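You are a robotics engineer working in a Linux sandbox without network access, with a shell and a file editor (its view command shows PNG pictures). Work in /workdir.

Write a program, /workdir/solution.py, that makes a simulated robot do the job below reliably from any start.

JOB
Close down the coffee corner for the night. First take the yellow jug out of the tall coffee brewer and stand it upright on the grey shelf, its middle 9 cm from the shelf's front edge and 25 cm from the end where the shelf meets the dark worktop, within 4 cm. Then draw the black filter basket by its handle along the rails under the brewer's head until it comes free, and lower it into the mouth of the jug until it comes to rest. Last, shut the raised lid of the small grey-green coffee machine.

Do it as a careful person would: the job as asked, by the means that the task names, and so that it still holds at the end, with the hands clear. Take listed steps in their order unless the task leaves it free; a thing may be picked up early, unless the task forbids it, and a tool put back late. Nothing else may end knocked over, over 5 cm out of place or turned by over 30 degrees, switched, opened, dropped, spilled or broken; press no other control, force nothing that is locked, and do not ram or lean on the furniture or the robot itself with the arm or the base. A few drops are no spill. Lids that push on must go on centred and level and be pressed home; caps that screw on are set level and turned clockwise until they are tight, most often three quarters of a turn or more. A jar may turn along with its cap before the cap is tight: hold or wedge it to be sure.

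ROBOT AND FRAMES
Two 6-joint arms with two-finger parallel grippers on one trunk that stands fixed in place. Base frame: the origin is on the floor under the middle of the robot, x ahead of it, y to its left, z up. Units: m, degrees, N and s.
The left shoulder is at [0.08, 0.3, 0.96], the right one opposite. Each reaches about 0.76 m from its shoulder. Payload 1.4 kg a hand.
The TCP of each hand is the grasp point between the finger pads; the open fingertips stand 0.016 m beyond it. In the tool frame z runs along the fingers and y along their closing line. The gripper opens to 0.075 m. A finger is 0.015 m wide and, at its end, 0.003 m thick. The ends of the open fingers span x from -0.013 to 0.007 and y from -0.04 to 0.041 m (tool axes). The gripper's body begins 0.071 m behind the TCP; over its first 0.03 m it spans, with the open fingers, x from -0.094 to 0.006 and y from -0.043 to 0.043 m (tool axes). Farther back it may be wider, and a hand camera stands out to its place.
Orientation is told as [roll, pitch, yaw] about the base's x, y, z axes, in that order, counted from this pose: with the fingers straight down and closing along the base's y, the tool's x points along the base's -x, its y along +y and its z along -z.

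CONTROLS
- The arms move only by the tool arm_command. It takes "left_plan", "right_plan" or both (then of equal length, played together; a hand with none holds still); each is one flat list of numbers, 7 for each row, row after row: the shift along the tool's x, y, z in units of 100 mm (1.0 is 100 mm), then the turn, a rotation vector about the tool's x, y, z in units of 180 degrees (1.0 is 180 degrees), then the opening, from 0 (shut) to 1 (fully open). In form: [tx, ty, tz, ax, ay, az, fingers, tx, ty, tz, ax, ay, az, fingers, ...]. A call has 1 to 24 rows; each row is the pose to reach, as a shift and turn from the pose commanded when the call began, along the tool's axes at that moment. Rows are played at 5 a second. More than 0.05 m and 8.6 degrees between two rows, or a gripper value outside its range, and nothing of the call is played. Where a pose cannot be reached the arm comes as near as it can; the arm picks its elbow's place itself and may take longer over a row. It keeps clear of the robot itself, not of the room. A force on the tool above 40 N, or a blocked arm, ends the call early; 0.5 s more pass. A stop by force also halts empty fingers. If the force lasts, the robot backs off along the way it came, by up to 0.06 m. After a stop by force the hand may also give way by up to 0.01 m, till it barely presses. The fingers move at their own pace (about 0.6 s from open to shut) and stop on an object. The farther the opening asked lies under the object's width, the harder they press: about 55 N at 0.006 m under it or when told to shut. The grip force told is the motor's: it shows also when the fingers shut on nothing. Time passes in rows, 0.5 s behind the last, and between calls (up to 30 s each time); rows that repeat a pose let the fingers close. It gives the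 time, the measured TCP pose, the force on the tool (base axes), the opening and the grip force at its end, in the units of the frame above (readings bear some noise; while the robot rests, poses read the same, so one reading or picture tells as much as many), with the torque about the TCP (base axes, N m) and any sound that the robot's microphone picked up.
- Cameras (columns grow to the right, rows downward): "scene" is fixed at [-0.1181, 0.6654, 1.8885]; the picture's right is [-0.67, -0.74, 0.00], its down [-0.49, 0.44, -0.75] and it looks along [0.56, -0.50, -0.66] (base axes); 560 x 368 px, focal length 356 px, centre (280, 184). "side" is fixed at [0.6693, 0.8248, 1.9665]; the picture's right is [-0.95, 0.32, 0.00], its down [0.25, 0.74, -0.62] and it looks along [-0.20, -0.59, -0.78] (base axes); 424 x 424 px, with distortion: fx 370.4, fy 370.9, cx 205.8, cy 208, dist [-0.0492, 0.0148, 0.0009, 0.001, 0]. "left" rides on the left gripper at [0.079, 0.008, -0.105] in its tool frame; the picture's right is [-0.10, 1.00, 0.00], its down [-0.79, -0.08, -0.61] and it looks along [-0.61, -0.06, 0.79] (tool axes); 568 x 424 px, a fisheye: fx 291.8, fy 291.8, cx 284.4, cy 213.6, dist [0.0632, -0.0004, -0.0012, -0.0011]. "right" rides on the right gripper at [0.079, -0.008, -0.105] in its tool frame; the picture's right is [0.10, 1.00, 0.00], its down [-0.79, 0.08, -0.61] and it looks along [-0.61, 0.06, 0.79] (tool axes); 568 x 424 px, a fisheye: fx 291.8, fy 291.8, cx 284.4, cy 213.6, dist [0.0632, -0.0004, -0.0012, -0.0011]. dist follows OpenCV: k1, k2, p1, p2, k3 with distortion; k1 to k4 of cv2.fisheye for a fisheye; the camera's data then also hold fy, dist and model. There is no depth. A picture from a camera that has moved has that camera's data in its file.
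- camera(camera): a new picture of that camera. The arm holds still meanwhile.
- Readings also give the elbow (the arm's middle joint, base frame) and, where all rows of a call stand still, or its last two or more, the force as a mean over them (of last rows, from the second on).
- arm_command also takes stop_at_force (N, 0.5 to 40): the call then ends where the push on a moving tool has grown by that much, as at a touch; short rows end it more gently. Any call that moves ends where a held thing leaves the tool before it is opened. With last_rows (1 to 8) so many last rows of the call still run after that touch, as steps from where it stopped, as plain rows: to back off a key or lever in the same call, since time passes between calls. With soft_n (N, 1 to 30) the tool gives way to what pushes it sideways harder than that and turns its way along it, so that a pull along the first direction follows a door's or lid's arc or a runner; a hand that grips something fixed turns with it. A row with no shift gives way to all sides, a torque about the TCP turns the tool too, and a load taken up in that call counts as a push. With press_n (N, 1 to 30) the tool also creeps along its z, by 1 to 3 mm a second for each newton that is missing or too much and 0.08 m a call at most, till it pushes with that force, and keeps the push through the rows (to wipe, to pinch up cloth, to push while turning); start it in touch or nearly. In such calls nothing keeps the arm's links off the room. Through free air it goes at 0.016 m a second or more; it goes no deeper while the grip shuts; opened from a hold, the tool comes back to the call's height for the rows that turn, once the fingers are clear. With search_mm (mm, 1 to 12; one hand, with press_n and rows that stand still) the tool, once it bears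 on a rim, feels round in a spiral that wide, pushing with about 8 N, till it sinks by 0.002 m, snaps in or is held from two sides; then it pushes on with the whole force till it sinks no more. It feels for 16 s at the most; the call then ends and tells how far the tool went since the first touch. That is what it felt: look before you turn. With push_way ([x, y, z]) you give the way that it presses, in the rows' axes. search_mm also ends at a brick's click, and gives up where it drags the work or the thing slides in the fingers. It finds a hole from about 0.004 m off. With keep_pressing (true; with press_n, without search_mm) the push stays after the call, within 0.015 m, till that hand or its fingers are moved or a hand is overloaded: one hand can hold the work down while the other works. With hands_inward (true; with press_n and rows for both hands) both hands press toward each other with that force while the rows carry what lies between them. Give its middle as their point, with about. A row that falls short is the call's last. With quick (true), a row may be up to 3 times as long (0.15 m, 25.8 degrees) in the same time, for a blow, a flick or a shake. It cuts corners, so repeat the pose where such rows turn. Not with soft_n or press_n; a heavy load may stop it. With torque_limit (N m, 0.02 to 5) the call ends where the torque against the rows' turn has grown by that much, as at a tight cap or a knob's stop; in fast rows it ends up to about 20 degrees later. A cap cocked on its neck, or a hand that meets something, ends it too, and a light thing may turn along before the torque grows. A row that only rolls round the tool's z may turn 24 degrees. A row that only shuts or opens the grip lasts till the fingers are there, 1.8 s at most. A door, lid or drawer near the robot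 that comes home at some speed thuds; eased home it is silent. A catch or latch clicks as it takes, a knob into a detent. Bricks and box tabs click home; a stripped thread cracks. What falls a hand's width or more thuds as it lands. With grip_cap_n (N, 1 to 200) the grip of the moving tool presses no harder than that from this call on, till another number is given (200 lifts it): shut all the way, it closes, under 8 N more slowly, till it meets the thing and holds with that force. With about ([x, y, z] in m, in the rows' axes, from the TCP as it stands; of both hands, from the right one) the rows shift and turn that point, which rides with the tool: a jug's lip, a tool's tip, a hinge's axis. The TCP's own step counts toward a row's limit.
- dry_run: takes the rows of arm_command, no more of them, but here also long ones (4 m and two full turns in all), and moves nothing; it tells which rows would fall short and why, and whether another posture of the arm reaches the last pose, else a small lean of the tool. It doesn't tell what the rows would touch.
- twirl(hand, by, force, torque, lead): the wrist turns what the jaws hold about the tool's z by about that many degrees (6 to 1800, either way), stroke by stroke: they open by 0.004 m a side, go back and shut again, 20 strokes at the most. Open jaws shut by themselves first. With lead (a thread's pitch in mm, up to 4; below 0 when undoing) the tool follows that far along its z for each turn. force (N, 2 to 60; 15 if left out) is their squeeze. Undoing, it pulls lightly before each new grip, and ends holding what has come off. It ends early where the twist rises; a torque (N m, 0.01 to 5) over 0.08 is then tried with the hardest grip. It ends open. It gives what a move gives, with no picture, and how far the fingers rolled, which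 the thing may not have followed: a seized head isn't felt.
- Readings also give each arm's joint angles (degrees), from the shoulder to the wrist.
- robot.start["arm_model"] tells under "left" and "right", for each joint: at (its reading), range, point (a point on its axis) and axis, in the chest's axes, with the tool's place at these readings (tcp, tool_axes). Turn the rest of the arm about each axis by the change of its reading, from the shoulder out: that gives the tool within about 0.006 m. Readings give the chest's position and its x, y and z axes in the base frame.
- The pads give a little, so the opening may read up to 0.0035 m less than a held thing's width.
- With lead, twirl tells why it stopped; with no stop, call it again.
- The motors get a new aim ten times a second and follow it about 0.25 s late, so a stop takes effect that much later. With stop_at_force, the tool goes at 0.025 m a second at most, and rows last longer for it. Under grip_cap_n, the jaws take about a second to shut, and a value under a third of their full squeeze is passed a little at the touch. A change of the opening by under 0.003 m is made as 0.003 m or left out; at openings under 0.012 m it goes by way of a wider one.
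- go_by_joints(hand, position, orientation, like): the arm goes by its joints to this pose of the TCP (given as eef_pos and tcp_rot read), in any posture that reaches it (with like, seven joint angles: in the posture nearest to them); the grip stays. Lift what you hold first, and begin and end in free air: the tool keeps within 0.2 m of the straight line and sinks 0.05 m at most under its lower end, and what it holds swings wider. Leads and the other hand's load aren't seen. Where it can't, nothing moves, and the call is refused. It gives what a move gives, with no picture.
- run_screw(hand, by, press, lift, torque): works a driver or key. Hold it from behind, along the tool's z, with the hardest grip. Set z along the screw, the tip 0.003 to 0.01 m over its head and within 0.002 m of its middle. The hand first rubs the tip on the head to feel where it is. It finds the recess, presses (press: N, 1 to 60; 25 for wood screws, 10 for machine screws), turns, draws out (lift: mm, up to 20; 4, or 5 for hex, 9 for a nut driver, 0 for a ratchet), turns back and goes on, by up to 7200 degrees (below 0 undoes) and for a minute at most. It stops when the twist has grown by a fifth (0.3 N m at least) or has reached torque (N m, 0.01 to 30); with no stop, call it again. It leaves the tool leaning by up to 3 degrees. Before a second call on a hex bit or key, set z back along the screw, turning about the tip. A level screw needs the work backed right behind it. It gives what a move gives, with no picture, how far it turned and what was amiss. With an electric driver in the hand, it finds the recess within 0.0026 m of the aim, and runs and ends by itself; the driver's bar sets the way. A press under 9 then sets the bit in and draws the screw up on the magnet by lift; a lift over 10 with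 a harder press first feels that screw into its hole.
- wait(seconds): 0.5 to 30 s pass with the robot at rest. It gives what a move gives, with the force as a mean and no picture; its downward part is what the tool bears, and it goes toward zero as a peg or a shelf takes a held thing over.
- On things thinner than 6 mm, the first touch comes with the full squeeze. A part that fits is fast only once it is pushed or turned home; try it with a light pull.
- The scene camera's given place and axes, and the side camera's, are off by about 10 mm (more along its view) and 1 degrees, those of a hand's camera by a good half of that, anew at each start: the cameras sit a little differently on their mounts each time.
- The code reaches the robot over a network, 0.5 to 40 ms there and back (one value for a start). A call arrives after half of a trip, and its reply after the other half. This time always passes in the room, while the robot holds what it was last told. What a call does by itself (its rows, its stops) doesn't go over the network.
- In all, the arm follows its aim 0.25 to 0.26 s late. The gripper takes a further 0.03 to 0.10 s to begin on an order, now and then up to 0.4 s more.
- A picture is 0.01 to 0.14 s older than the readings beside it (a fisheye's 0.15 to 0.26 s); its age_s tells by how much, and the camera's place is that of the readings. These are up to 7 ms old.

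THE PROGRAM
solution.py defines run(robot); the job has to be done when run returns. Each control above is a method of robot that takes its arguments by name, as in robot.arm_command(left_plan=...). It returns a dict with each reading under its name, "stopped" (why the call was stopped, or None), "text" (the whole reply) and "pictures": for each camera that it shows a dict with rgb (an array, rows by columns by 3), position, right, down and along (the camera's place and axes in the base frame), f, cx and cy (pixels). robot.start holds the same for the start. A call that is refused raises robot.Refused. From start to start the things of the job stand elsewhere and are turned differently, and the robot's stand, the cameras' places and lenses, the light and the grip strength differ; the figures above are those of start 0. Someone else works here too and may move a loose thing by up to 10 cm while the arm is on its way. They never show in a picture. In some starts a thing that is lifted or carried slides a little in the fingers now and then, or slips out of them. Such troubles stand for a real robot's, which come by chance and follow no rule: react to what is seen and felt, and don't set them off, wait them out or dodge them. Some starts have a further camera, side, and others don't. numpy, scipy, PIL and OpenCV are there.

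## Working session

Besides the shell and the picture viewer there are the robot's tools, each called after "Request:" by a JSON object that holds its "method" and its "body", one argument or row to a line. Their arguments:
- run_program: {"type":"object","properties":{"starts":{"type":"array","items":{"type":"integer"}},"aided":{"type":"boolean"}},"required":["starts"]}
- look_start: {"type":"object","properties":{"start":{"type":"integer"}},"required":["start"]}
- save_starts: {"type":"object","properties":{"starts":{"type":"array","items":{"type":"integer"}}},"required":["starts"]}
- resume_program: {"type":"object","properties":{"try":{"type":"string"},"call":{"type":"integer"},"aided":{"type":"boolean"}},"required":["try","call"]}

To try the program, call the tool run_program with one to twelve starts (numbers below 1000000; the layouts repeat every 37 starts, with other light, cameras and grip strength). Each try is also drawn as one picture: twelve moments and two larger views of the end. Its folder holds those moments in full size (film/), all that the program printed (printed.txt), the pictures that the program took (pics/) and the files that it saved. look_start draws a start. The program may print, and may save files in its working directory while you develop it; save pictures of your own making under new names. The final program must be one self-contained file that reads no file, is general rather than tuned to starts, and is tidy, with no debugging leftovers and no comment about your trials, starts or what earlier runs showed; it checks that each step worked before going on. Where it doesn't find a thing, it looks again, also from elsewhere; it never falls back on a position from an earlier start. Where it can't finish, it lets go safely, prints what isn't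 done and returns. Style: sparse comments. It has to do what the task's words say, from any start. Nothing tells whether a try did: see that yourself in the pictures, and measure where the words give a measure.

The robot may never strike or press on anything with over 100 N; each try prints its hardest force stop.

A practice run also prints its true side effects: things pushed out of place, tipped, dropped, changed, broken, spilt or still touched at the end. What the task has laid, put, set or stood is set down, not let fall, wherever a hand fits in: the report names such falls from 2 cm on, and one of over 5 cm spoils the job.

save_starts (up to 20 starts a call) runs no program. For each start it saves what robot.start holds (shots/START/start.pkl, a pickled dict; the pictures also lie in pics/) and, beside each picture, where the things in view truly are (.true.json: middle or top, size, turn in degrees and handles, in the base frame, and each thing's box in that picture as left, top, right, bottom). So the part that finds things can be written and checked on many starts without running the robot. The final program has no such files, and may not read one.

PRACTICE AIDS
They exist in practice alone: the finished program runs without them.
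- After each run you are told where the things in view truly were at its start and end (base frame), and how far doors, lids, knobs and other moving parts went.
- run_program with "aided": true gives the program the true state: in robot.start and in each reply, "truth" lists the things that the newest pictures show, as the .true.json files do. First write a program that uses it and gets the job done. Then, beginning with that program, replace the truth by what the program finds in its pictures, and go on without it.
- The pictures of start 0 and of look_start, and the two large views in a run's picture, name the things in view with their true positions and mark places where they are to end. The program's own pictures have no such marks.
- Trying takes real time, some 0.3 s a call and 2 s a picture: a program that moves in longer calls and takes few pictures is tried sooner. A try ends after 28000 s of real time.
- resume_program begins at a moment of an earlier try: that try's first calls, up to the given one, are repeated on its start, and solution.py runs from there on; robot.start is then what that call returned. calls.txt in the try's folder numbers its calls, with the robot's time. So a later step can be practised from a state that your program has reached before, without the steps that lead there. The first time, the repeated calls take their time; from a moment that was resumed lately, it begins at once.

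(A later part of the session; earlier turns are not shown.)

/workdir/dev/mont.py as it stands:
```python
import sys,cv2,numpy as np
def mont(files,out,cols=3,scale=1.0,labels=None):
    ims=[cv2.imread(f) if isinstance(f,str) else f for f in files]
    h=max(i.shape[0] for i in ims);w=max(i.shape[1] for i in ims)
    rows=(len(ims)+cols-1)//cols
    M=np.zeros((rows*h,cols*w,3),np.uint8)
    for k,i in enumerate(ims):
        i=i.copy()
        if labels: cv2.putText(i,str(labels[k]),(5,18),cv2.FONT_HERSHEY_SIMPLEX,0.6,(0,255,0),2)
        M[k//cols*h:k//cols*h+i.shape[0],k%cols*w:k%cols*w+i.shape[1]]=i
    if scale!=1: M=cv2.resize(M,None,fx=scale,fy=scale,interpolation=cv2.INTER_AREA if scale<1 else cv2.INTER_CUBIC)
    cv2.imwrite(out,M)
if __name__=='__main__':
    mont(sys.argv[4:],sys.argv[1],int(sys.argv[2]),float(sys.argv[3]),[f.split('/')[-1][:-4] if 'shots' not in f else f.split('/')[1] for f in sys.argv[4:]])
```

View /workdir/dev/m.png

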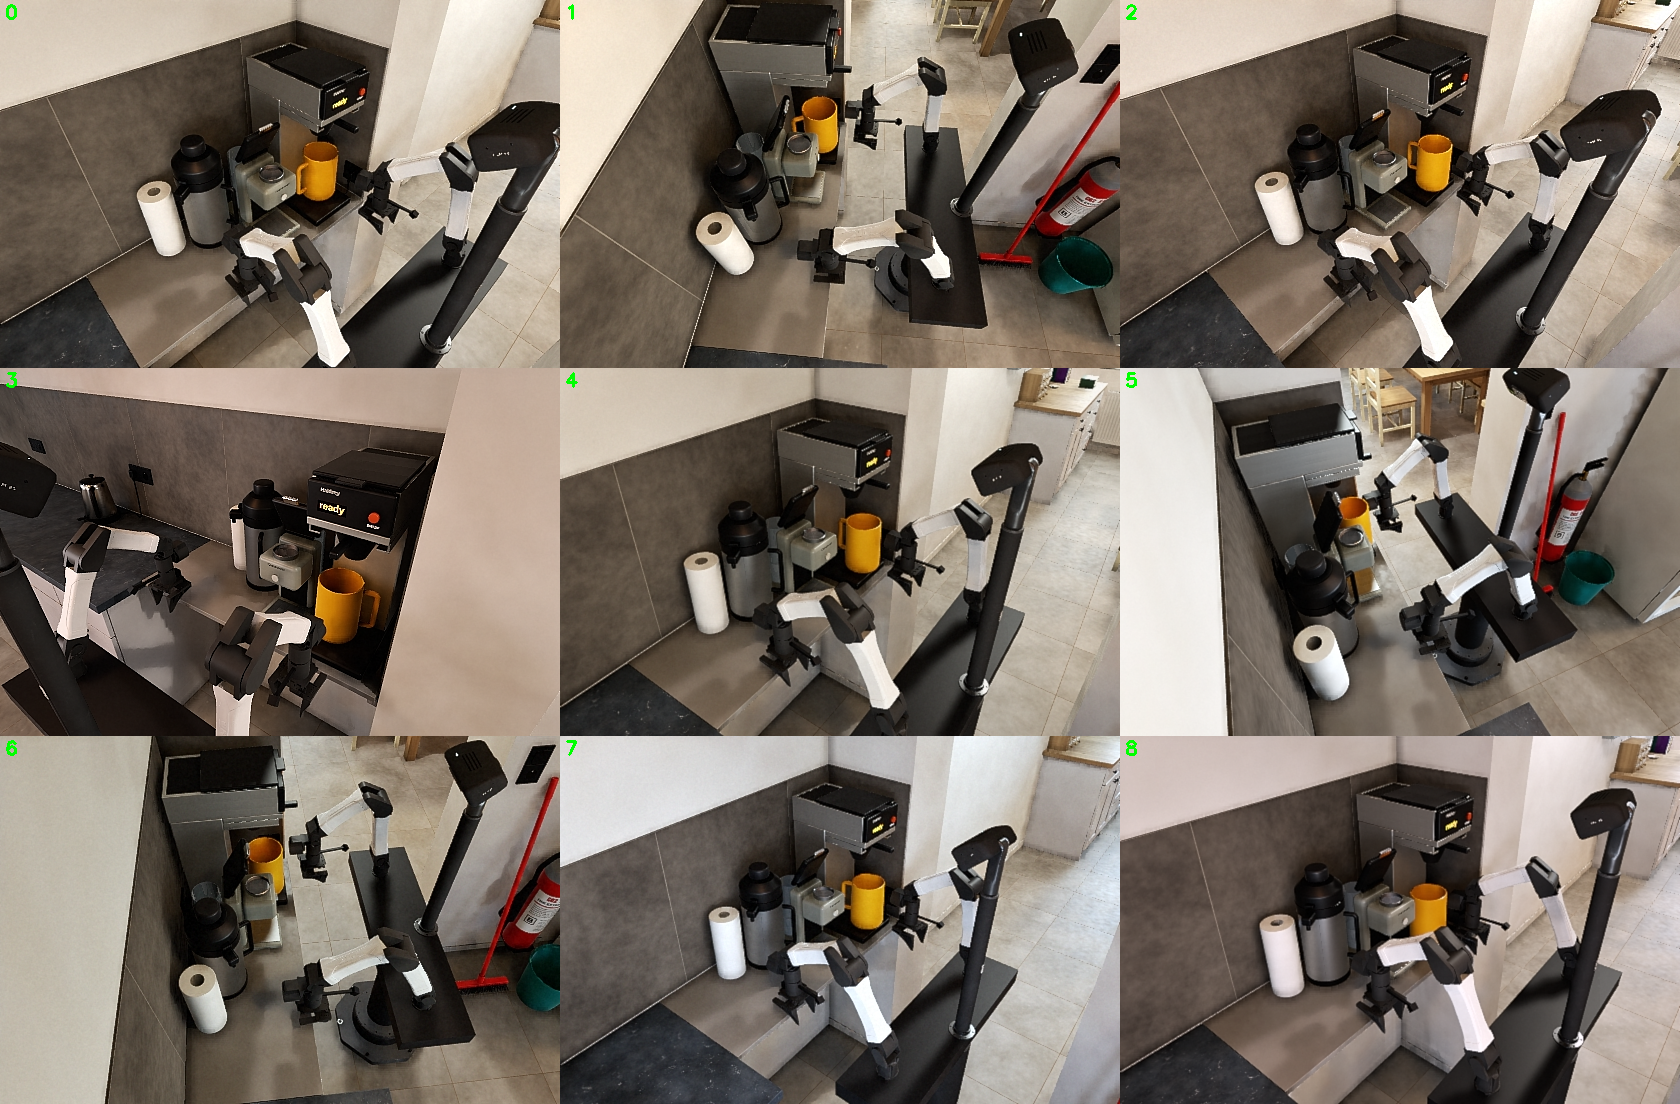

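View /workdir/dev/z.png

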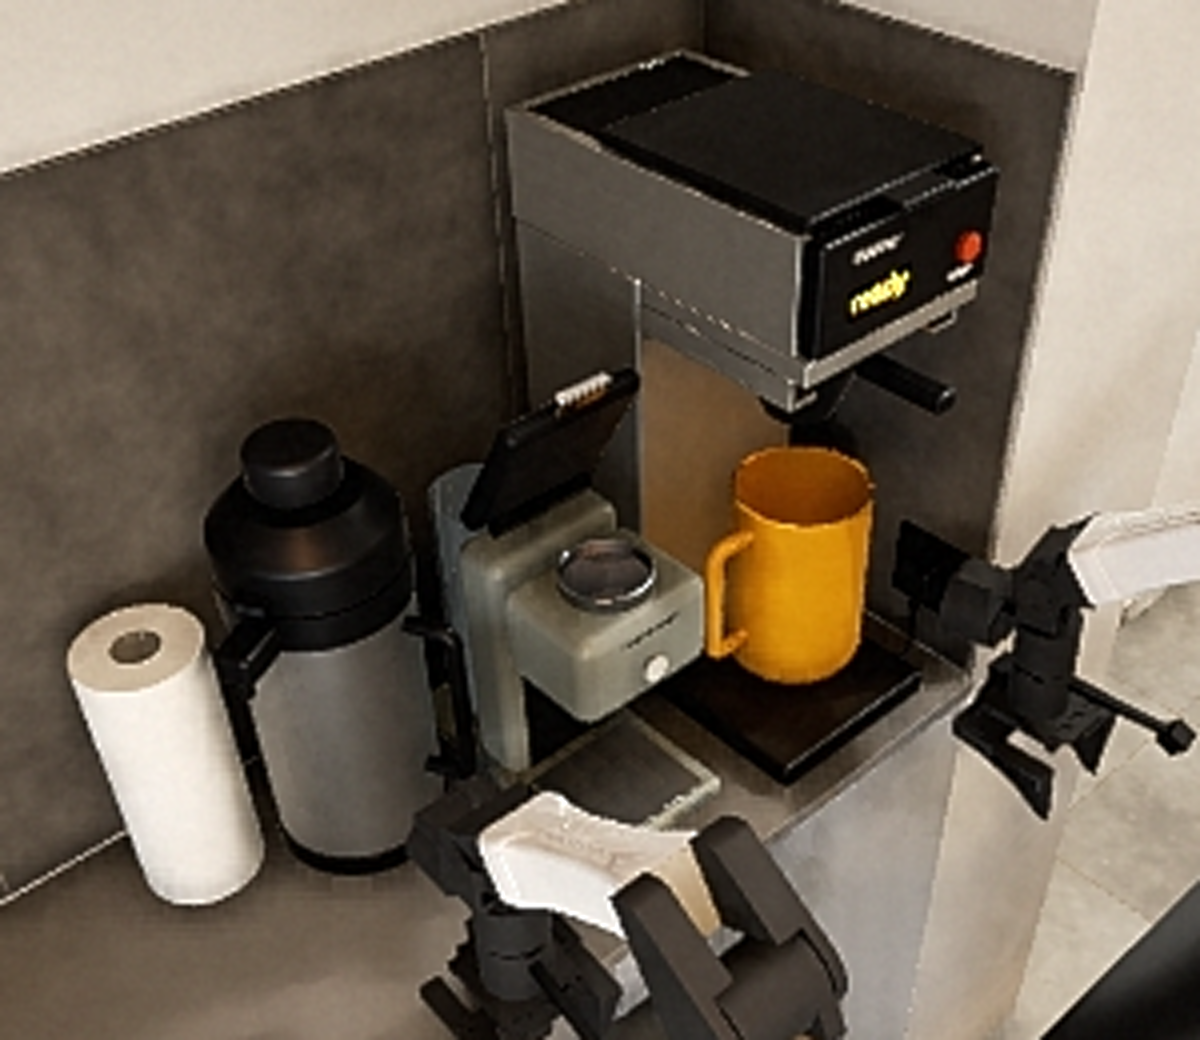

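```bash
cd /workdir; python3 dev/mont.py dev/m.png 4 0.85 shots/{9,10,11,12,13,14,15,16,18,19,20,21,25,29,30,32}/pics/000_scene.png; python3 dev/mont.py dev/m2.png 5 0.85 shots/{0,1,2,3,4,5,6,7,8,9,10,11,12,13,14}/pics/000_side.png; python3 - <<'E'
import json,glob
for s in [3,8,12,32]:
    T={}
    for f in glob.glob(f'shots/{s}/pics/*.true.json'):
        for t in json.load(open(f))['things']: T[t['name']]=t
    for k,t in T.items():
        if k in ('yellow coffee jug','mesh filter basket','coffee pad machine lid','filter coffee brewer plug','coffee pad machine brew button','steel airpot','coffee pad machine','kitchen roll','pad machine water tank'): continue
        print(s,t)
E
```

```text
3 {'name': 'coffee shelf', 'top': [0.55, 0.1, 0.9], 'size': [0.6, 0.18], 'yaw': -90.0}
3 {'name': 'filter coffee brewer cord', 'centre': [0.525, -0.453, 0.922], 'corners': [[0.57, -0.436, 0.912], [0.57, -0.436, 0.912], [0.505, -0.457, 0.916], [0.512, -0.466, 0.957]], 'top_z': 0.97}
3 {'name': 'coffee drawers top drawer', 'centre': [0.461, 0.679, 0.766], 'handles': [[0.243, 0.679, 0.786]], 'moves': 'slides', 'axis': [-1.0, 0.0, 0.0], 'now': 0.0, 'shut_open': [0.0, 0.39], 'box': [459, -90, 613, 40]}
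8 {'name': 'coffee shelf', 'top': [0.55, 0.3, 0.9], 'size': [0.6, 0.18], 'yaw': -90.0}
8 {'name': 'filter coffee brewer cord', 'centre': [0.525, -0.253, 0.922], 'corners': [[0.57, -0.236, 0.912], [0.57, -0.236, 0.912], [0.505, -0.257, 0.916], [0.512, -0.266, 0.957]], 'top_z': 0.97}
12 {'name': 'coffee shelf', 'top': [0.55, 0.1, 0.9], 'size': [0.6, 0.18], 'yaw': -90.0}
12 {'name': 'filter coffee brewer cord', 'centre': [0.525, -0.453, 0.922], 'corners': [[0.57, -0.436, 0.912], [0.57, -0.436, 0.912], [0.505, -0.457, 0.916], [0.512, -0.466, 0.957]], 'top_z': 0.97}
12 {'name': 'coffee drawers top drawer', 'centre': [0.461, 0.679, 0.766], 'handles': [[0.243, 0.679, 0.786]], 'moves': 'slides', 'axis': [-1.0, 0.0, 0.0], 'now': 0.0, 'shut_open': [0.0, 0.39], 'box': [464, -89, 611, 35]}
32 {'name': 'coffee shelf', 'top': [0.55, 0.15, 0.9], 'size': [0.6, 0.18], 'yaw': -90.0}
32 {'name': 'filter coffee brewer cord', 'centre': [0.525, -0.403, 0.922], 'corners': [[0.57, -0.386, 0.912], [0.57, -0.386, 0.912], [0.505, -0.407, 0.916], [0.512, -0.416, 0.957]], 'top_z': 0.97}
32 {'name': 'coffee drawers top drawer', 'centre': [0.461, 0.729, 0.766], 'handles': [[0.243, 0.729, 0.786]], 'moves': 'slides', 'axis': [-1.0, 0.0, 0.0], 'now': 0.0, 'shut_open': [0.0, 0.39], 'box': [502, -45, 618, 55]}
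```

View /workdir/dev/m.png

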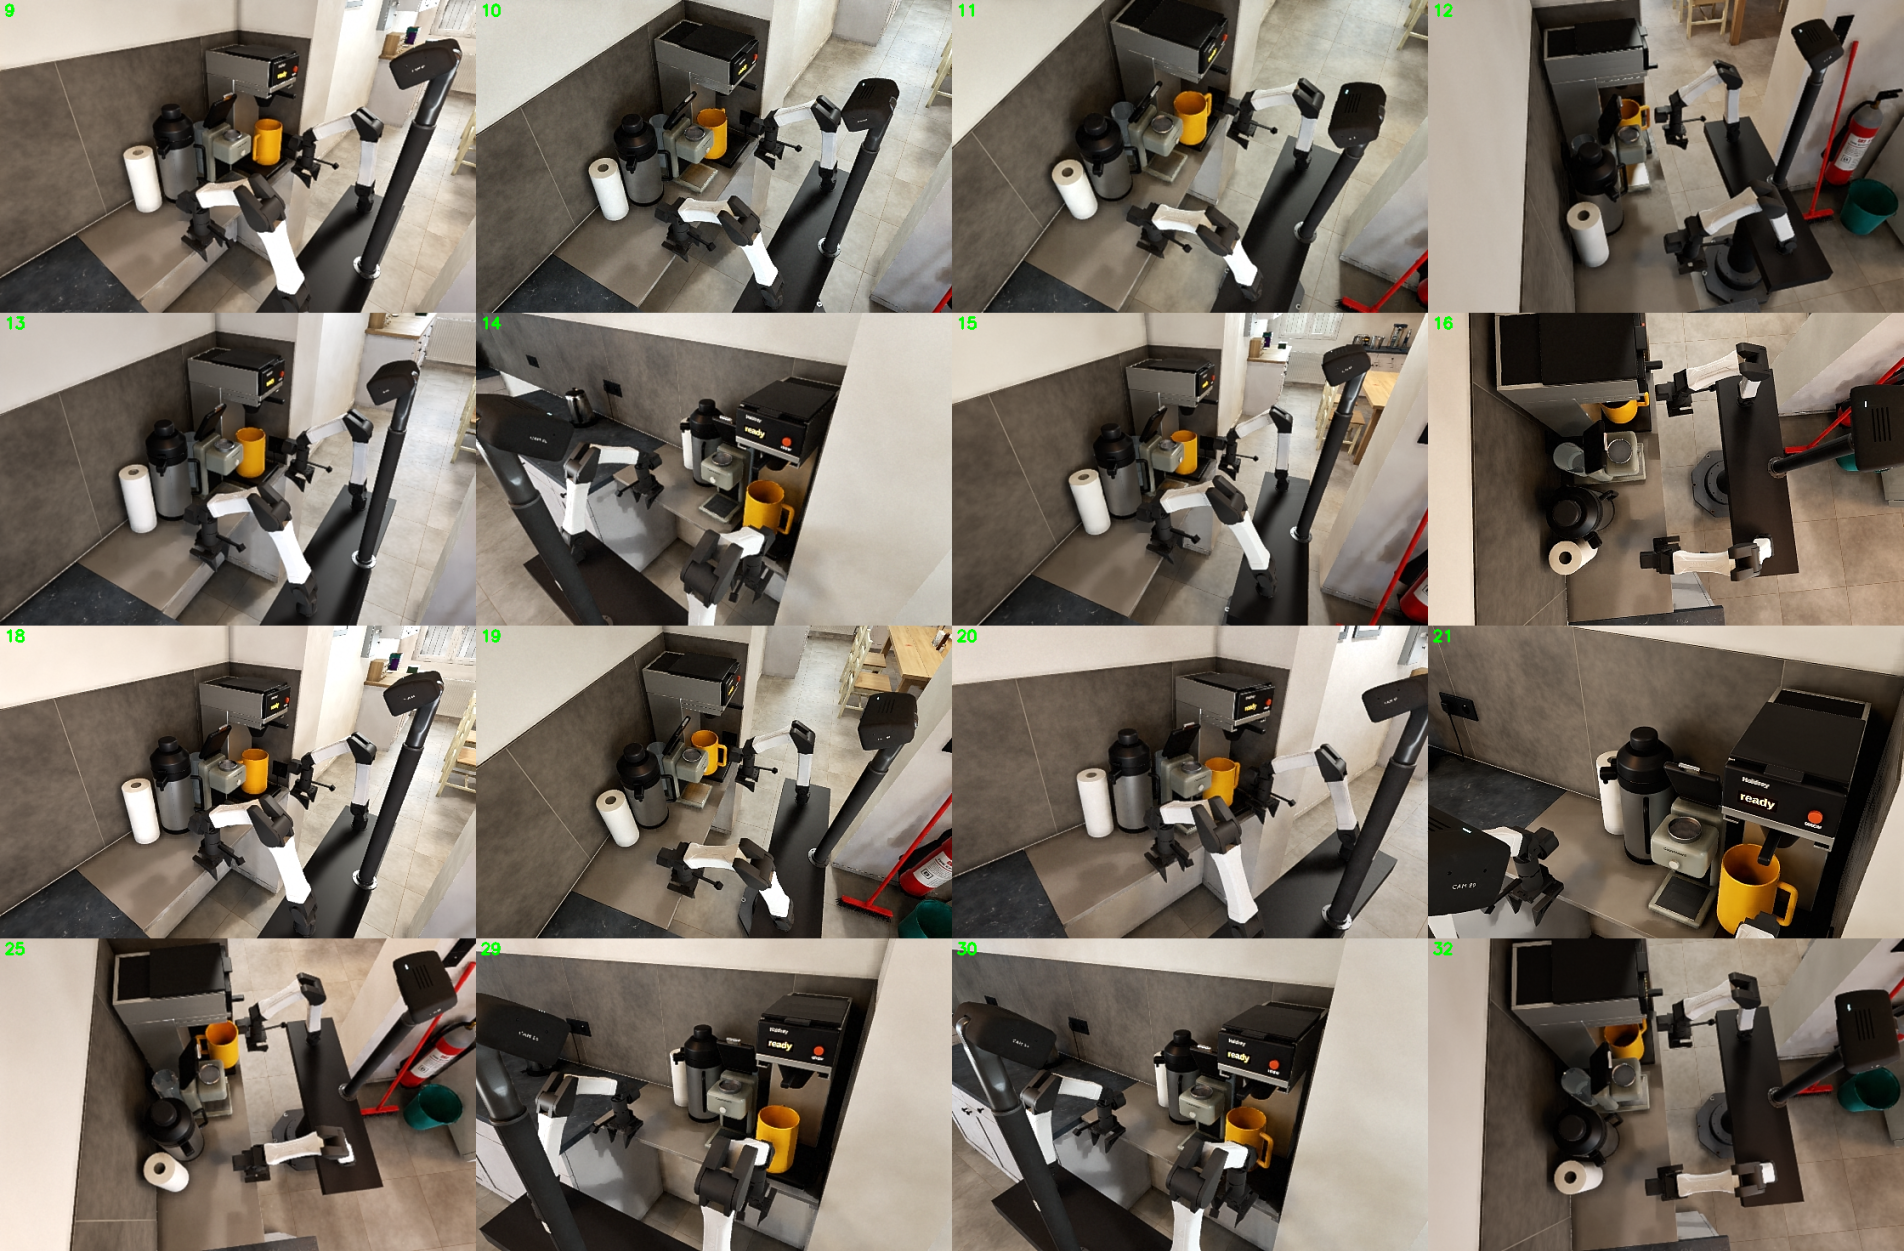

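View /workdir/dev/m2.png

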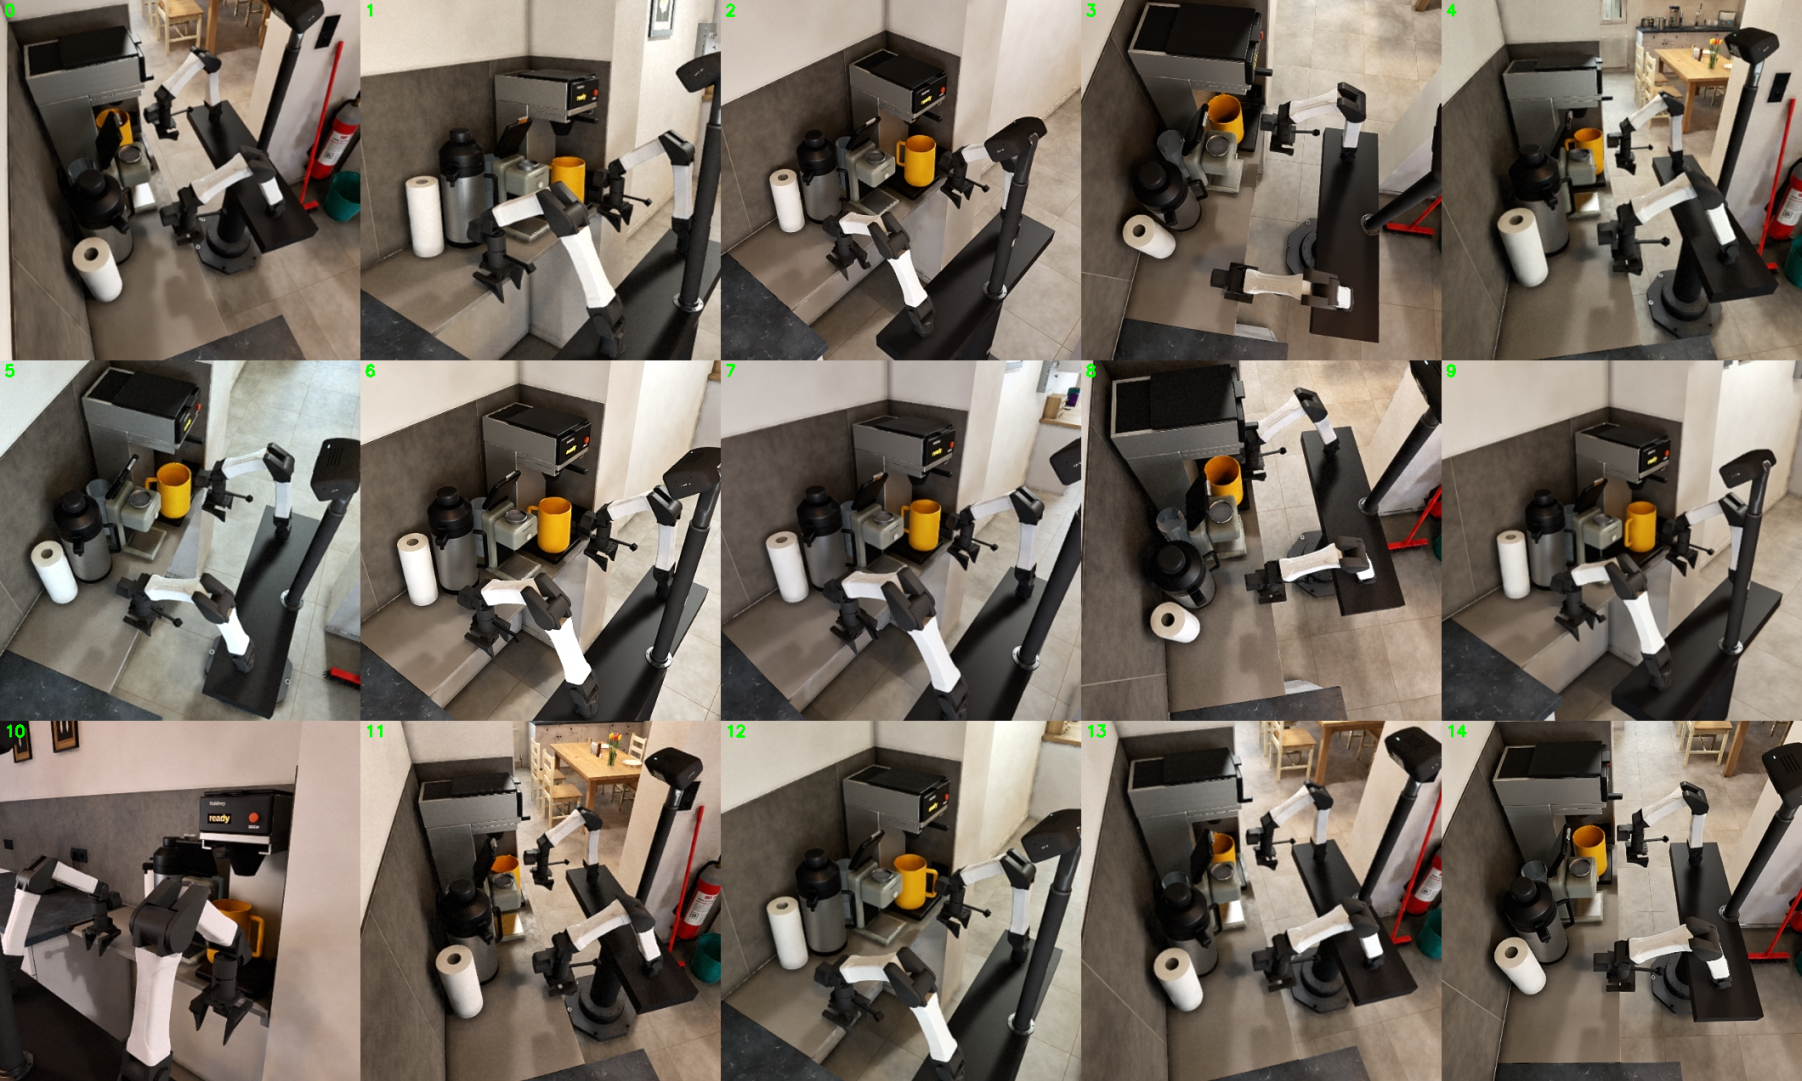

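```bash
cd /workdir; cat > dev/kin.py <<'E'
import numpy as np
from scipy.spatial.transform import Rotation as Rot
def rot(axis, deg):
    return Rot.from_rotvec(np.radians(deg)*np.asarray(axis,float)).as_matrix()
X,Y,Z=np.eye(3)
DOWN=np.diag([-1.,1,-1])
def tool(az,dip,roll=0): return rot(Z,az)@rot(Y,dip-90)@DOWN@rot(Z,roll)
def from_rpy(r): return Rot.from_euler('xyz',r,degrees=True).as_matrix()@DOWN
def to_rpy(R): return Rot.from_matrix(R@DOWN).as_euler('xyz',degrees=True)
def fk(m,q,chest=np.array([0,0,.96])):
    R=np.eye(3);t=np.zeros(3);pts=[]
    for a,p,q0,qq in zip(m['axis'],m['point'],m['at'],q):
        a=np.array(a);p=np.array(p)
        pts.append(R@p+t+chest)
        if not a.any(): continue
        r=rot(a/np.linalg.norm(a),qq-q0)
        t=t+R@(p-r@p);R=R@r
    return R@np.array(m['tcp'])+t+chest,R@np.array(m['tool_axes']).T,pts
L1,L2,L3,L4,OFF=0.264,0.2523,0.0739,0.1665,0.0438
def ik(side,p,R):
    """returns q1..q6 (deg, left-handed sign ignored), stretch, points"""
    base=np.array([0.06,0.3*side,0.96])
    w5=p-OFF*R[:,0]-L4*R[:,2]
    d=w5-base;az=np.arctan2(d[1],d[0])
    r=np.array([np.cos(az),np.sin(az),0]);n=np.array([-np.sin(az),np.cos(az),0])
    z=R[:,2];q5=np.degrees(np.arcsin(np.clip(z@n,-1,1)))
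    u=z-(z@n)*n;u/=np.linalg.norm(u)
    w4=w5-L3*u
    a,h=(w4-base)@r-0.02,w4[2]-0.96
    D=np.hypot(a,h)
    c=np.clip((D*D-L1*L1-L2*L2)/(2*L1*L2),-1,1);bend=np.arccos(c)
    e1=np.arctan2(h,a)+np.arctan2(L2*np.sin(bend),L1+L2*np.cos(bend))
    e2=e1-bend
    eu=np.arctan2(u[2],u@r)
    q2=90-np.degrees(e1);q3=np.degrees(bend)+13.8;q4=np.degrees(e2-eu)-13.8
    x0=np.cross(n,u)
    y0=np.cross(z,x0)
    q6=np.degrees(np.arctan2(R[:,0]@y0,R[:,0]@x0))
    el=base+0.02*r+L1*(np.cos(e1)*r+np.sin(e1)*Z)
    return np.array([np.degrees(az),q2,q3,q4,q5,q6]),D,(el,w4,w5)
def margin(side,p,R):
    q,D,_=ik(side,p,R)
    return min((L1+L2-D)*1000,q[1]+88,175-q[2],88-abs(q[3]),88-abs(q[4]),118-abs(q[5]))
if __name__=='__main__':
    import pickle
    s=pickle.load(open('shots/0/start.pkl','rb'))
    rng=np.random.default_rng(0)
    np.set_printoptions(precision=3,suppress=True)
    for h,sd in(('left',1),('right',-1)):
        m=s['arm_model'][h]
        for k in range(4):
            q=np.array(m['at'])+rng.uniform(-30,30,7)*(k>0);q[2]=0
            p,R,_=fk(m,q)
            print(h,q,ik(sd,p,R)[0])
E
python3 dev/kin.py
```

```text
left [ 0.3  26.7   0.   93.4  59.8  90.32 -0.27] [-0.295 26.639 93.505 59.755  0.321  0.266]
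left [ 14.07   29.317   0.    112.351  29.964 111.764 -28.255] [-14.058  29.26  112.45   29.918  21.765  28.258]
left [ 14.079   7.239   0.     95.888  47.783  85.681 -28.571] [-14.054   7.189  95.986  47.734  -4.329  28.585]
left [-22.243  36.937   0.    100.323  52.821 120.153  28.58 ] [ 22.22   36.888 100.426  52.78   30.15  -28.616]
right [ 10.89   8.08   0.   118.67  53.34  90.21  11.11] [ 10.906   8.027 118.739  53.321  -0.211  11.118]
right [ -0.495   7.23    0.    144.713  44.808  94.502   0.422] [ -0.48    7.156 144.773  44.819  -4.499   0.429]
right [ 16.548  -1.645   0.    142.086  36.969  97.601 -13.849] [ 16.552  -1.717 142.154  36.971  -7.602 -13.853]
right [ 30.849  25.306   0.    141.259  26.854  80.377  -9.873] [ 30.841  25.242 141.333  26.843   9.619  -9.889]
```

```bash
cd /workdir; cat > dev/mot.py <<'E'
from dev_kin import *
import pickle
class Hand:
    def __init__(s,robot,name):
        s.robot,s.name=robot,name;s.side=1 if name=='left' else -1
        s.read(robot.start);s.cp,s.cR=s.p.copy(),s.R.copy();s.grip=1.0
    def read(s,r):
        n=s.name;s.last=r
        s.p=np.array(r[n+'_eef_pos']);s.R=from_rpy(r[n+'_tcp_rot']);s.F=np.array(r[n+'_force']);s.open=r[n+'_opening']
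    def play(s,poses,grip=None,**kw):
        if grip is not None: s.grip=grip
        for i in range(0,len(poses),24):
            ch=poses[i:i+24];plan=[]
            for p,R in ch:
                plan+=list(s.cR.T@(p-s.cp)*10)+list(Rot.from_matrix(s.cR.T@R).as_rotvec()/np.pi)+[s.grip]
            r=s.robot.arm_command(**{s.name+'_plan':[float(v) for v in plan]},**kw)
            s.read(r);s.cp,s.cR=ch[-1]
            if r['stopped']:
                print('STOP',r['stopped']);s.cp,s.cR=s.p.copy(),s.R.copy();return r
        return r
    def go(s,*way,step=0.03,turn=6,grip=None,**kw):
        poses=[];p0,R0=s.cp,s.cR
        for p,R in way:
            p=np.array(p,float);rv=Rot.from_matrix(R0.T@R).as_rotvec()
            n=max(1,int(np.ceil(max(np.linalg.norm(p-p0)/step,np.degrees(np.linalg.norm(rv))/turn))))
            poses+=[(p0+(p-p0)*k/n,R0@Rot.from_rotvec(rv*k/n).as_matrix()) for k in range(1,n+1)]
            p0,R0=p,R
        r=s.play(poses,grip,**kw)
        print(s.name,'t',r['time_s'],'cmd',np.round(p0,3),'err mm',np.round((s.p-p0)*1000,1),'rot',np.round(Rot.from_matrix(s.R@R0.T).as_rotvec(degrees=True),1),'F',s.F,'open',s.open,'marg',round(margin(s.side,p0,R0)))
        return r
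LOG=[]
def snap(robot,cam,tag=''):
    r=robot.camera(camera=cam);r=dict(r);r['tag']=tag;r['cam']=cam;LOG.append(r)
    pickle.dump(LOG,open('log.pkl','wb'))
    return r
E
cat > dev/ex1.py <<'E'
def run(robot):
    L,Rr=Hand(robot,'left'),Hand(robot,'right')
    T={t['name']:t for t in robot.start['truth']} if isinstance(robot.start['truth'],list) else None
    print(type(robot.start['truth']), str(robot.start['truth'])[:300])
    o=np.array([0,-0.1,0])
    r=L.go(((0.37,0.3,1.03),tool(0,90)),((0.38,0.3,1.15),tool(0,50)))
    print(r['text']); print({k:(v if k!='pictures' else list(v)) for k,v in r.items() if k not in('text','truth')})
    r=snap(robot,'left'); print(r['text'])
    for p,R in [((0.40,0.38,1.15),tool(25,55)),((0.40,0.2,1.2),tool(-25,45)),((0.40,0.08,1.25),tool(-30,25)),((0.42,0.03,1.33),tool(-30,5)),((0.42,0.05,1.3),tool(-20,10,90)),((0.42,0.05,1.3),tool(-20,10,0)),((0.42,0.05,1.3),tool(-20,10,-90)),((0.40,0.05,1.1),tool(-25,20)),((0.38,0.3,1.15),tool(0,50))]:
        L.go((p,R));snap(robot,'left')
    Rr.go(((0.3,-0.3,1.0),tool(0,90)))
    for p,R in [((0.35,-0.25,1.15),tool(0,50)),((0.38,-0.24,1.15),tool(5,35)),((0.38,-0.24,1.15),tool(5,15)),((0.36,-0.235,1.3),tool(0,30)),((0.38,-0.235,1.3),tool(0,10)),((0.38,-0.235,1.3),tool(0,10,90)),((0.38,-0.235,1.3),tool(0,10,0)),((0.38,-0.235,1.3),tool(0,10,-90)),((0.38,-0.12,1.3),tool(25,20)),((0.38,-0.1,1.15),tool(30,35))]:
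        Rr.go((p,R));snap(robot,'right')
    snap(robot,'scene');snap(robot,'side')
E
cat > dev/mk.sh <<'E'
#!/bin/bash
cd /workdir
( sed '/^if __name__/,$d' dev/kin.py; grep -v dev_kin dev/mot.py; cat "$@" ) > solution.py
E
chmod +x dev/mk.sh; dev/mk.sh dev/ex1.py
```

```text
(no output)
```

Request:
{"method": "run_program", "body": {
  "starts": [1],
  "aided": true
}}

```text
start 1: the program ran to its end; ended at 49 s after 43 calls; force stops 0; side effects: none; picture: runs/004_start1/film.png
truly, at the start (base frame, m): yellow coffee jug middle [0.56, -0.227, 1.023], turned 25.0 degrees; coffee shelf top [0.55, 0.2, 0.9], turned -90.0 degrees; mesh filter basket middle [0.524, -0.235, 1.273], turned -90.0 degrees; coffee pad machine lid middle [0.637, -0.018, 1.251], turned to 60.0 degrees (shut 0.0, open 95.0); filter coffee brewer cord middle [0.525, -0.353, 0.922]; filter coffee brewer plug middle [0.51, -0.375, 1.0], turned -180.0 degrees; steel airpot middle [0.684, 0.166, 1.052], turned -152.0 degrees; kitchen roll middle [0.765, 0.3, 1.027], turned -90.0 degrees; coffee pad machine brew button middle [0.516, -0.018, 1.1], slid to -0.0 (shut 0.0, open 0.004); coffee pad machine middle [0.647, -0.018, 1.035], turned -90.0 degrees
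truly, at the end (base frame, m): yellow coffee jug middle [0.56, -0.227, 1.023], turned 25.0 degrees; coffee shelf top [0.55, 0.2, 0.9], turned -90.0 degrees; mesh filter basket middle [0.524, -0.235, 1.273], turned -90.0 degrees; coffee pad machine lid middle [0.637, -0.018, 1.251], turned to 60.0 degrees (shut 0.0, open 95.0); coffee pad machine brew button middle [0.516, -0.018, 1.1], slid to -0.0 (shut 0.0, open 0.004); coffee pad machine middle [0.647, -0.018, 1.035], turned -90.0 degrees; filter coffee brewer brew button middle [0.464, -0.297, 1.392], slid to -0.0 (shut 0.0, open 0.004); pad machine water tank middle [0.742, -0.018, 1.038], turned -90.0 degrees; filter coffee brewer tank lid middle [0.594, -0.235, 1.453], turned to -0.0 degrees (shut 0.0, open 100.0); steel airpot lid middle [0.715, 0.163, 1.23], turned to -0.0 degrees (shut 0.0, open 105.0); steel airpot middle [0.684, 0.166, 1.052], turned -152.0 degrees
truly, parts that move: coffee pad machine lid turns from 0 (shut) to 95 (open) degrees: 60 at the start, 60 to 60 on the way, 60 at the end; coffee pad machine brew button slides from 0 (shut) to 4 (open) mm: -0 at the start, -0 to -0 on the way, -0 at the end; steel airpot lid turns from 0 (shut) to 105 (open) degrees: -0 at the start, -0 to -0 on the way, -0 at the end; steel airpot pump button slides from 0 (shut) to 32 (open) mm: -0 at the start, -0 to -0 on the way, -0 at the end; filter coffee brewer brew button slides from 0 (shut) to 4 (open) mm: -0 at the start, -0 to -0 on the way, -0 at the end; filter coffee brewer tank lid turns from 0 (shut) to 100 (open) degrees: -0 at the start, -0 to -0 on the way, -0 at the end
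[0.0, 0.0001, 0.96], 'chest axes': [[1.0, 0.0, 0.0], [0.0, 1.0, 0.0], [0.0, 0.0, 1.0]], 'pictures': []}
taken
left t 2.6 cmd [0.4  0.38 1.15] err mm [ -27.   -66.1 -135.2] rot [ -6.1  35.3 -20.1] F [-1.7 -0.4 -2.4] open 0.075 marg 9
left t 3.8 cmd [0.4 0.2 1.2] err mm [ -29.2   80.2 -174.4] rot [ 7.2 43.1 18.5] F [-0.9  0.9 -1.4] open 0.075 marg 11
left t 5.3 cmd [0.4  0.08 1.25] err mm [  30.4   84.5 -213.4] rot [ 7.5 43.5 17.4] F [-1.9  0.9 -3.6] open 0.075 marg 35
left t 6.8 cmd [0.42 0.03 1.33] err mm [  87.9   94.4 -253.8] rot [ 7.3 42.7 17.7] F [-8.4  3.7 -5.8] open 0.075 marg 39
left t 10.4 cmd [0.42 0.05 1.3 ] err mm [  66.5   92.4 -248. ] rot [ 7.2 43.4 18.1] F [-2.2  1.2 -1. ] open 0.075 marg 34
left t 14.0 cmd [0.42 0.05 1.3 ] err mm [  66.4   90.9 -246. ] rot [ 7.9 42.9 17.9] F [-2.3  1.3 -2.7] open 0.075 marg 47
left t 17.6 cmd [0.42 0.05 1.3 ] err mm [  66.3   91.4 -246.4] rot [ 7.9 43.1 17.8] F [ 6.8 -2.2  3.1] open 0.075 marg 25
left t 21.4 cmd [0.4  0.05 1.1 ] err mm [ -64.   85. -177.] rot [ 7.1 43.1 18.4] F [ 0.3 -0.3  0.2] open 0.075 marg 60
left t 23.8 cmd [0.38 0.3  1.15] err mm [ -86.    65.2 -124. ] rot [ 6.7 42.4 17.8] F [-3.1 -1.4 -2.3] open 0.075 marg 18
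right t 25.2 cmd [ 0.3 -0.3  1. ] err mm [ 0.3  1.3 -3.7] rot [0.2 0.8 0.2] F [ 0.2  1.1 -2.3] open 0.075 marg 8
right t 27.1 cmd [ 0.35 -0.25  1.15] err mm [-1.4  0.  -6.3] rot [0.1 1.3 0.5] F [-2.  -0.5 -5.2] open 0.075 marg 16
right t 28.3 cmd [ 0.38 -0.24  1.15] err mm [-0.3 -0.7 -0.9] rot [ 0.1  0.4 -0.4] F [-1.6 -0.8 -0.5] open 0.075 marg 39
right t 29.7 cmd [ 0.38 -0.24  1.15] err mm [0.3 0.8 0.5] rot [0.1 0.1 0.2] F [3.  0.4 3.9] open 0.075 marg 53
right t 31.5 cmd [ 0.36  -0.235  1.3  ] err mm [-0.2 -0.2  1.7] rot [ 0.1 -0.5  0.5] F [-0.5 -2.4 -4.5] open 0.075 marg 1
right t 32.9 cmd [ 0.38  -0.235  1.3  ] err mm [-0.6  0.5 -0.2] rot [0.2 0.3 0.4] F [ 2.3 -2.   5.7] open 0.075 marg 46
right t 36.5 cmd [ 0.38  -0.235  1.3  ] err mm [-0.5  0.1 -0.6] rot [-0.2  0.3 -0. ] F [1.9 0.6 3.5] open 0.075 marg 27
right t 40.1 cmd [ 0.38  -0.235  1.3  ] err mm [-0.5  0.4 -0.9] rot [0.5 0.1 0.2] F [-1.1 -2.2 -5.3] open 0.075 marg 46
right t 43.9 cmd [ 0.38  -0.235  1.3  ] err mm [ 0.8  0.4 -1.2] rot [-0.2  0.5 -0. ] F [0.9 1.8 3.2] open 0.075 marg 35
right t 47.5 cmd [ 0.38 -0.12  1.3 ] err mm [-1.6 -0.5  0.9] rot [-0.2  0.1 -0.3] F [-0.9  0.8 -1.4] open 0.075 marg 29
right t 49.3 cmd [ 0.38 -0.1   1.15] err mm [-0.4 -2.1  2.5] rot [-0.2  0.  -0.6] F [2.8 1.9 4.2] open 0.075 marg 43
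```

```bash
cd /workdir; ls runs/004_start1 runs/004_start1/pics; head -c 5000 runs/004_start1/printed.txt; head -5 runs/004_start1/calls.txt | cut -c1-300
```

```text
runs/004_start1:
calls.txt
film
film.png
log.pkl
pics
printed.txt
solution.py

runs/004_start1/pics:
000_left.json
000_left.png
000_right.json
000_right.png
000_scene.json
000_scene.png
000_side.json
000_side.png
002_left.json
002_left.png
004_left.json
004_left.png
006_left.json
006_left.png
009_left.json
009_left.png
011_left.json
011_left.png
014_left.json
014_left.png
016_left.json
016_left.png
019_left.json
019_left.png
021_left.json
021_left.png
024_left.json
024_left.png
027_right.json
027_right.png
029_right.json
029_right.png
032_right.json
032_right.png
034_right.json
034_right.png
036_right.json
036_right.png
039_right.json
039_right.png
041_right.json
041_right.png
044_right.json
044_right.png
046_right.json
046_right.png
049_right.json
049_right.png
050_scene.json
050_scene.png
051_side.json
051_side.png
<class 'list'> [{'name': 'yellow coffee jug', 'centre': [0.56, -0.227, 1.023], 'size': [0.185, 0.133, 0.19], 'yaw': 25.0, 'tilt': 0, 'foot_top_z': [0.928, 1.118], 'handles': [[0.634, -0.192, 1.033]]}, {'name': 'coffee shelf', 'top': [0.55, 0.2, 0.9], 'size': [0.6, 0.18], 'yaw': -90.0}, {'name': 'mesh filter basket
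left t 1.6 cmd [0.38 0.3  1.15] err mm [  -6.8    1.  -136.2] rot [-0.2 40.8 -0.1] F [4.  0.  0.5] open 0.075 marg 18
time_s: 1.6
left_eef_pos: [0.3732, 0.301, 1.0138]
left_tcp_rot: [-0.2, 0.8, 0.0]
left_force: [4.0, 0.0, 0.5]
left_ft_torque: [0.0, 0.01, 0.02]
left_opening: 0.075
left_grasp_force: 0.0
left_joint angles: [-0.2, 20.5, 0.0, 72.6, 87.6, 89.8, -0.3]
left_elbow: [0.1731, 0.3, 1.207]
left hand out of reach, approached as far as the arm can: row 5 (row 5: joint 4 at its end (1 is at the shoulder); short by 0.011 m and 0.0 degrees)
right_eef_pos: [0.3065, -0.2981, 0.8844]
right_tcp_rot: [0.2, -0.2, 0.6]
right_force: [0.4, 0.2, -0.7]
right_ft_torque: [-0.02, 0.0, -0.03]
right_opening: 0.075
right_grasp_force: 0.1
right_joint angles: [0.3, 8.0, 0.0, 118.3, 53.5, 89.8, -0.2]
right_elbow: [0.117, -0.2999, 1.2211]
left joints allow a turn about the tool's z of: [120.0, -120.0]
chest position: [0.0, 0.0001, 0.96]
chest axes: [[1.0, 0.0, 0.0], [0.0, 1.0, 0.0], [0.0, 0.0, 1.0]]
{'stopped': None, 'time_s': 1.6, 'left_eef_pos': [0.3732, 0.301, 1.0138], 'left_tcp_rot': [-0.2, 0.8, 0.0], 'left_force': [4.0, 0.0, 0.5], 'left_ft_torque': [0.0, 0.01, 0.02], 'left_opening': 0.075, 'left_grasp_force': 0.0, 'left_joint angles': [-0.2, 20.5, 0.0, 72.6, 87.6, 89.8, -0.3], 'left_elbow': [0.1731, 0.3, 1.207], 'left hand out of reach, approached as far as the arm can': 'row 5 (row 5: joint 4 at its end (1 is at the shoulder); short by 0.011 m and 0.0 degrees)', 'right_eef_pos': [0.3065, -0.2981, 0.8844], 'right_tcp_rot': [0.2, -0.2, 0.6], 'right_force': [0.4, 0.2, -0.7], 'right_ft_torque': [-0.02, 0.0, -0.03], 'right_opening': 0.075, 'right_grasp_force': 0.1, 'right_joint angles': [0.3, 8.0, 0.0, 118.3, 53.5, 89.8, -0.2], 'right_elbow': [0.117, -0.2999, 1.2211], "left joints allow a turn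 about the tool's z of": [120.0, -120.0], 'chest position': [0.0, 0.0001, 0.96], 'chest axes': [[1.0, 0.0, 0.0], [0.0, 1.0, 0.0], [0.0, 0.0, 1.0]], 'pictures': []}
taken
left t 2.6 cmd [0.4  0.38 1.15] err mm [ -27.   -66.1 -135.2] rot [ -6.1  35.3 -20.1] F [-1.7 -0.4 -2.4] open 0.075 marg 9
left t 3.8 cmd [0.4 0.2 1.2] err mm [ -29.2   80.2 -174.4] rot [ 7.2 43.1 18.5] F [-0.9  0.9 -1.4] open 0.075 marg 11
left t 5.3 cmd [0.4  0.08 1.25] err mm [  30.4   84.5 -213.4] rot [ 7.5 43.5 17.4] F [-1.9  0.9 -3.6] open 0.075 marg 35
left t 6.8 cmd [0.42 0.03 1.33] err mm [  87.9   94.4 -253.8] rot [ 7.3 42.7 17.7] F [-8.4  3.7 -5.8] open 0.075 marg 39
left t 10.4 cmd [0.42 0.05 1.3 ] err mm [  66.5   92.4 -248. ] rot [ 7.2 43.4 18.1] F [-2.2  1.2 -1. ] open 0.075 marg 34
left t 14.0 cmd [0.42 0.05 1.3 ] err mm [  66.4   90.9 -246. ] rot [ 7.9 42.9 17.9] F [-2.3  1.3 -2.7] open 0.075 marg 47
left t 17.6 cmd [0.42 0.05 1.3 ] err mm [  66.3   91.4 -246.4] rot [ 7.9 43.1 17.8] F [ 6.8 -2.2  3.1] open 0.075 marg 25
left t 21.4 cmd [0.4  0.05 1.1 ] err mm [ -64.   85. -177.] rot [ 7.1 43.1 18.4] F [ 0.3 -0.3  0.2] open 0.075 marg 60
left t 23.8 cmd [0.38 0.3  1.15] err mm [ -86.    65.2 -124. ] rot [ 6.7 42.4 17.8] F [-3.1 -1.4 -2.3] open 0.075 marg 18
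right t 25.2 cmd [ 0.3 -0.3  1. ] err mm [ 0.3  1.3 -3.7] rot [0.2 0.8 0.2] F [ 0.2  1.1 -2.3] open 0.075 marg 8
right t 27.1 cmd [ 0.35 -0.25  1.15] err mm [-1.4  0.  -6.3] rot [0.1 1.3 0.5] F [-2.  -0.5 -5.2] open 0.075 marg 16
right t 28.3 cmd [ 0.38 -0.24  1.15] err mm [-0.3 -0.7 -0.9] rot [ 0.1  0.4 -0.4] F [-1.6 -0.8 -0.5] open 0.075 marg 39
right t 29.7 cmd [ 0.38 -0.24  1.15] err mm [0.3 0.8 0.5] rot [0.1 0.1 0.2] F [3.  0.4 3.9] open 0.075 marg 53
right t 31.5 cmd [ 0.36  -0.235  1.3  ] err mm [-0.2 -0.2  1.7] rot [ 0.1 -0.5  0.5] F [-0.5 -2.4 -4.5] open 0.075 marg 1
right t 32.9 cmd [ 0.38  -0.235  1.3  ] err mm [-0.6  0.5 -0.2] rot [0.2 0.3 0.4] F [ 2.3 -2.   5.7] open 0.075 marg 46
right t 36.5 cmd [ 0.38  -0.235  1.3  ] err mm [-0.5  0.1 -0.6] rot [-0.2  0.3 -0. ] F [1.9 0.6 3.5] open 0.075 marg 27
right t 40.1 cmd [ 0.38  -0.235  1.3  ] err mm [-0.5  0.4 -0.9] rot [0.5 0.1 0.2] F [-1.1 -2.2 -5.3] open 0.075 marg 46
right t 43.9 cmd [ 0.38  -0.235  1.3  ] err mm [ 0.8  0.4 -1.2] rot [-0.2  0.5 -0. ] F [0.9 1.8 3.2] open 0.075 marg 35
right t 47.5 cmd [ 0.38 -0.12  1.3 ] err mm [-1.6 -0.5  0.9] rot [-0.2  0.1 -0.3] F [-0.9  0.8 -1.4] open 0.075 marg 29
right t 49.3 cmd [ 0.38 -0.1   1.15] err mm [-0.4 -2.1  2.5] rot [-0.2  0.  -0.6] F [2.8 1.9 4.2] open 0.075 marg 43
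1 1.6 s arm_command
2 1.6 s camera
3 2.6 s arm_command
4 2.6 s camera
5 3.8 s arm_command
```

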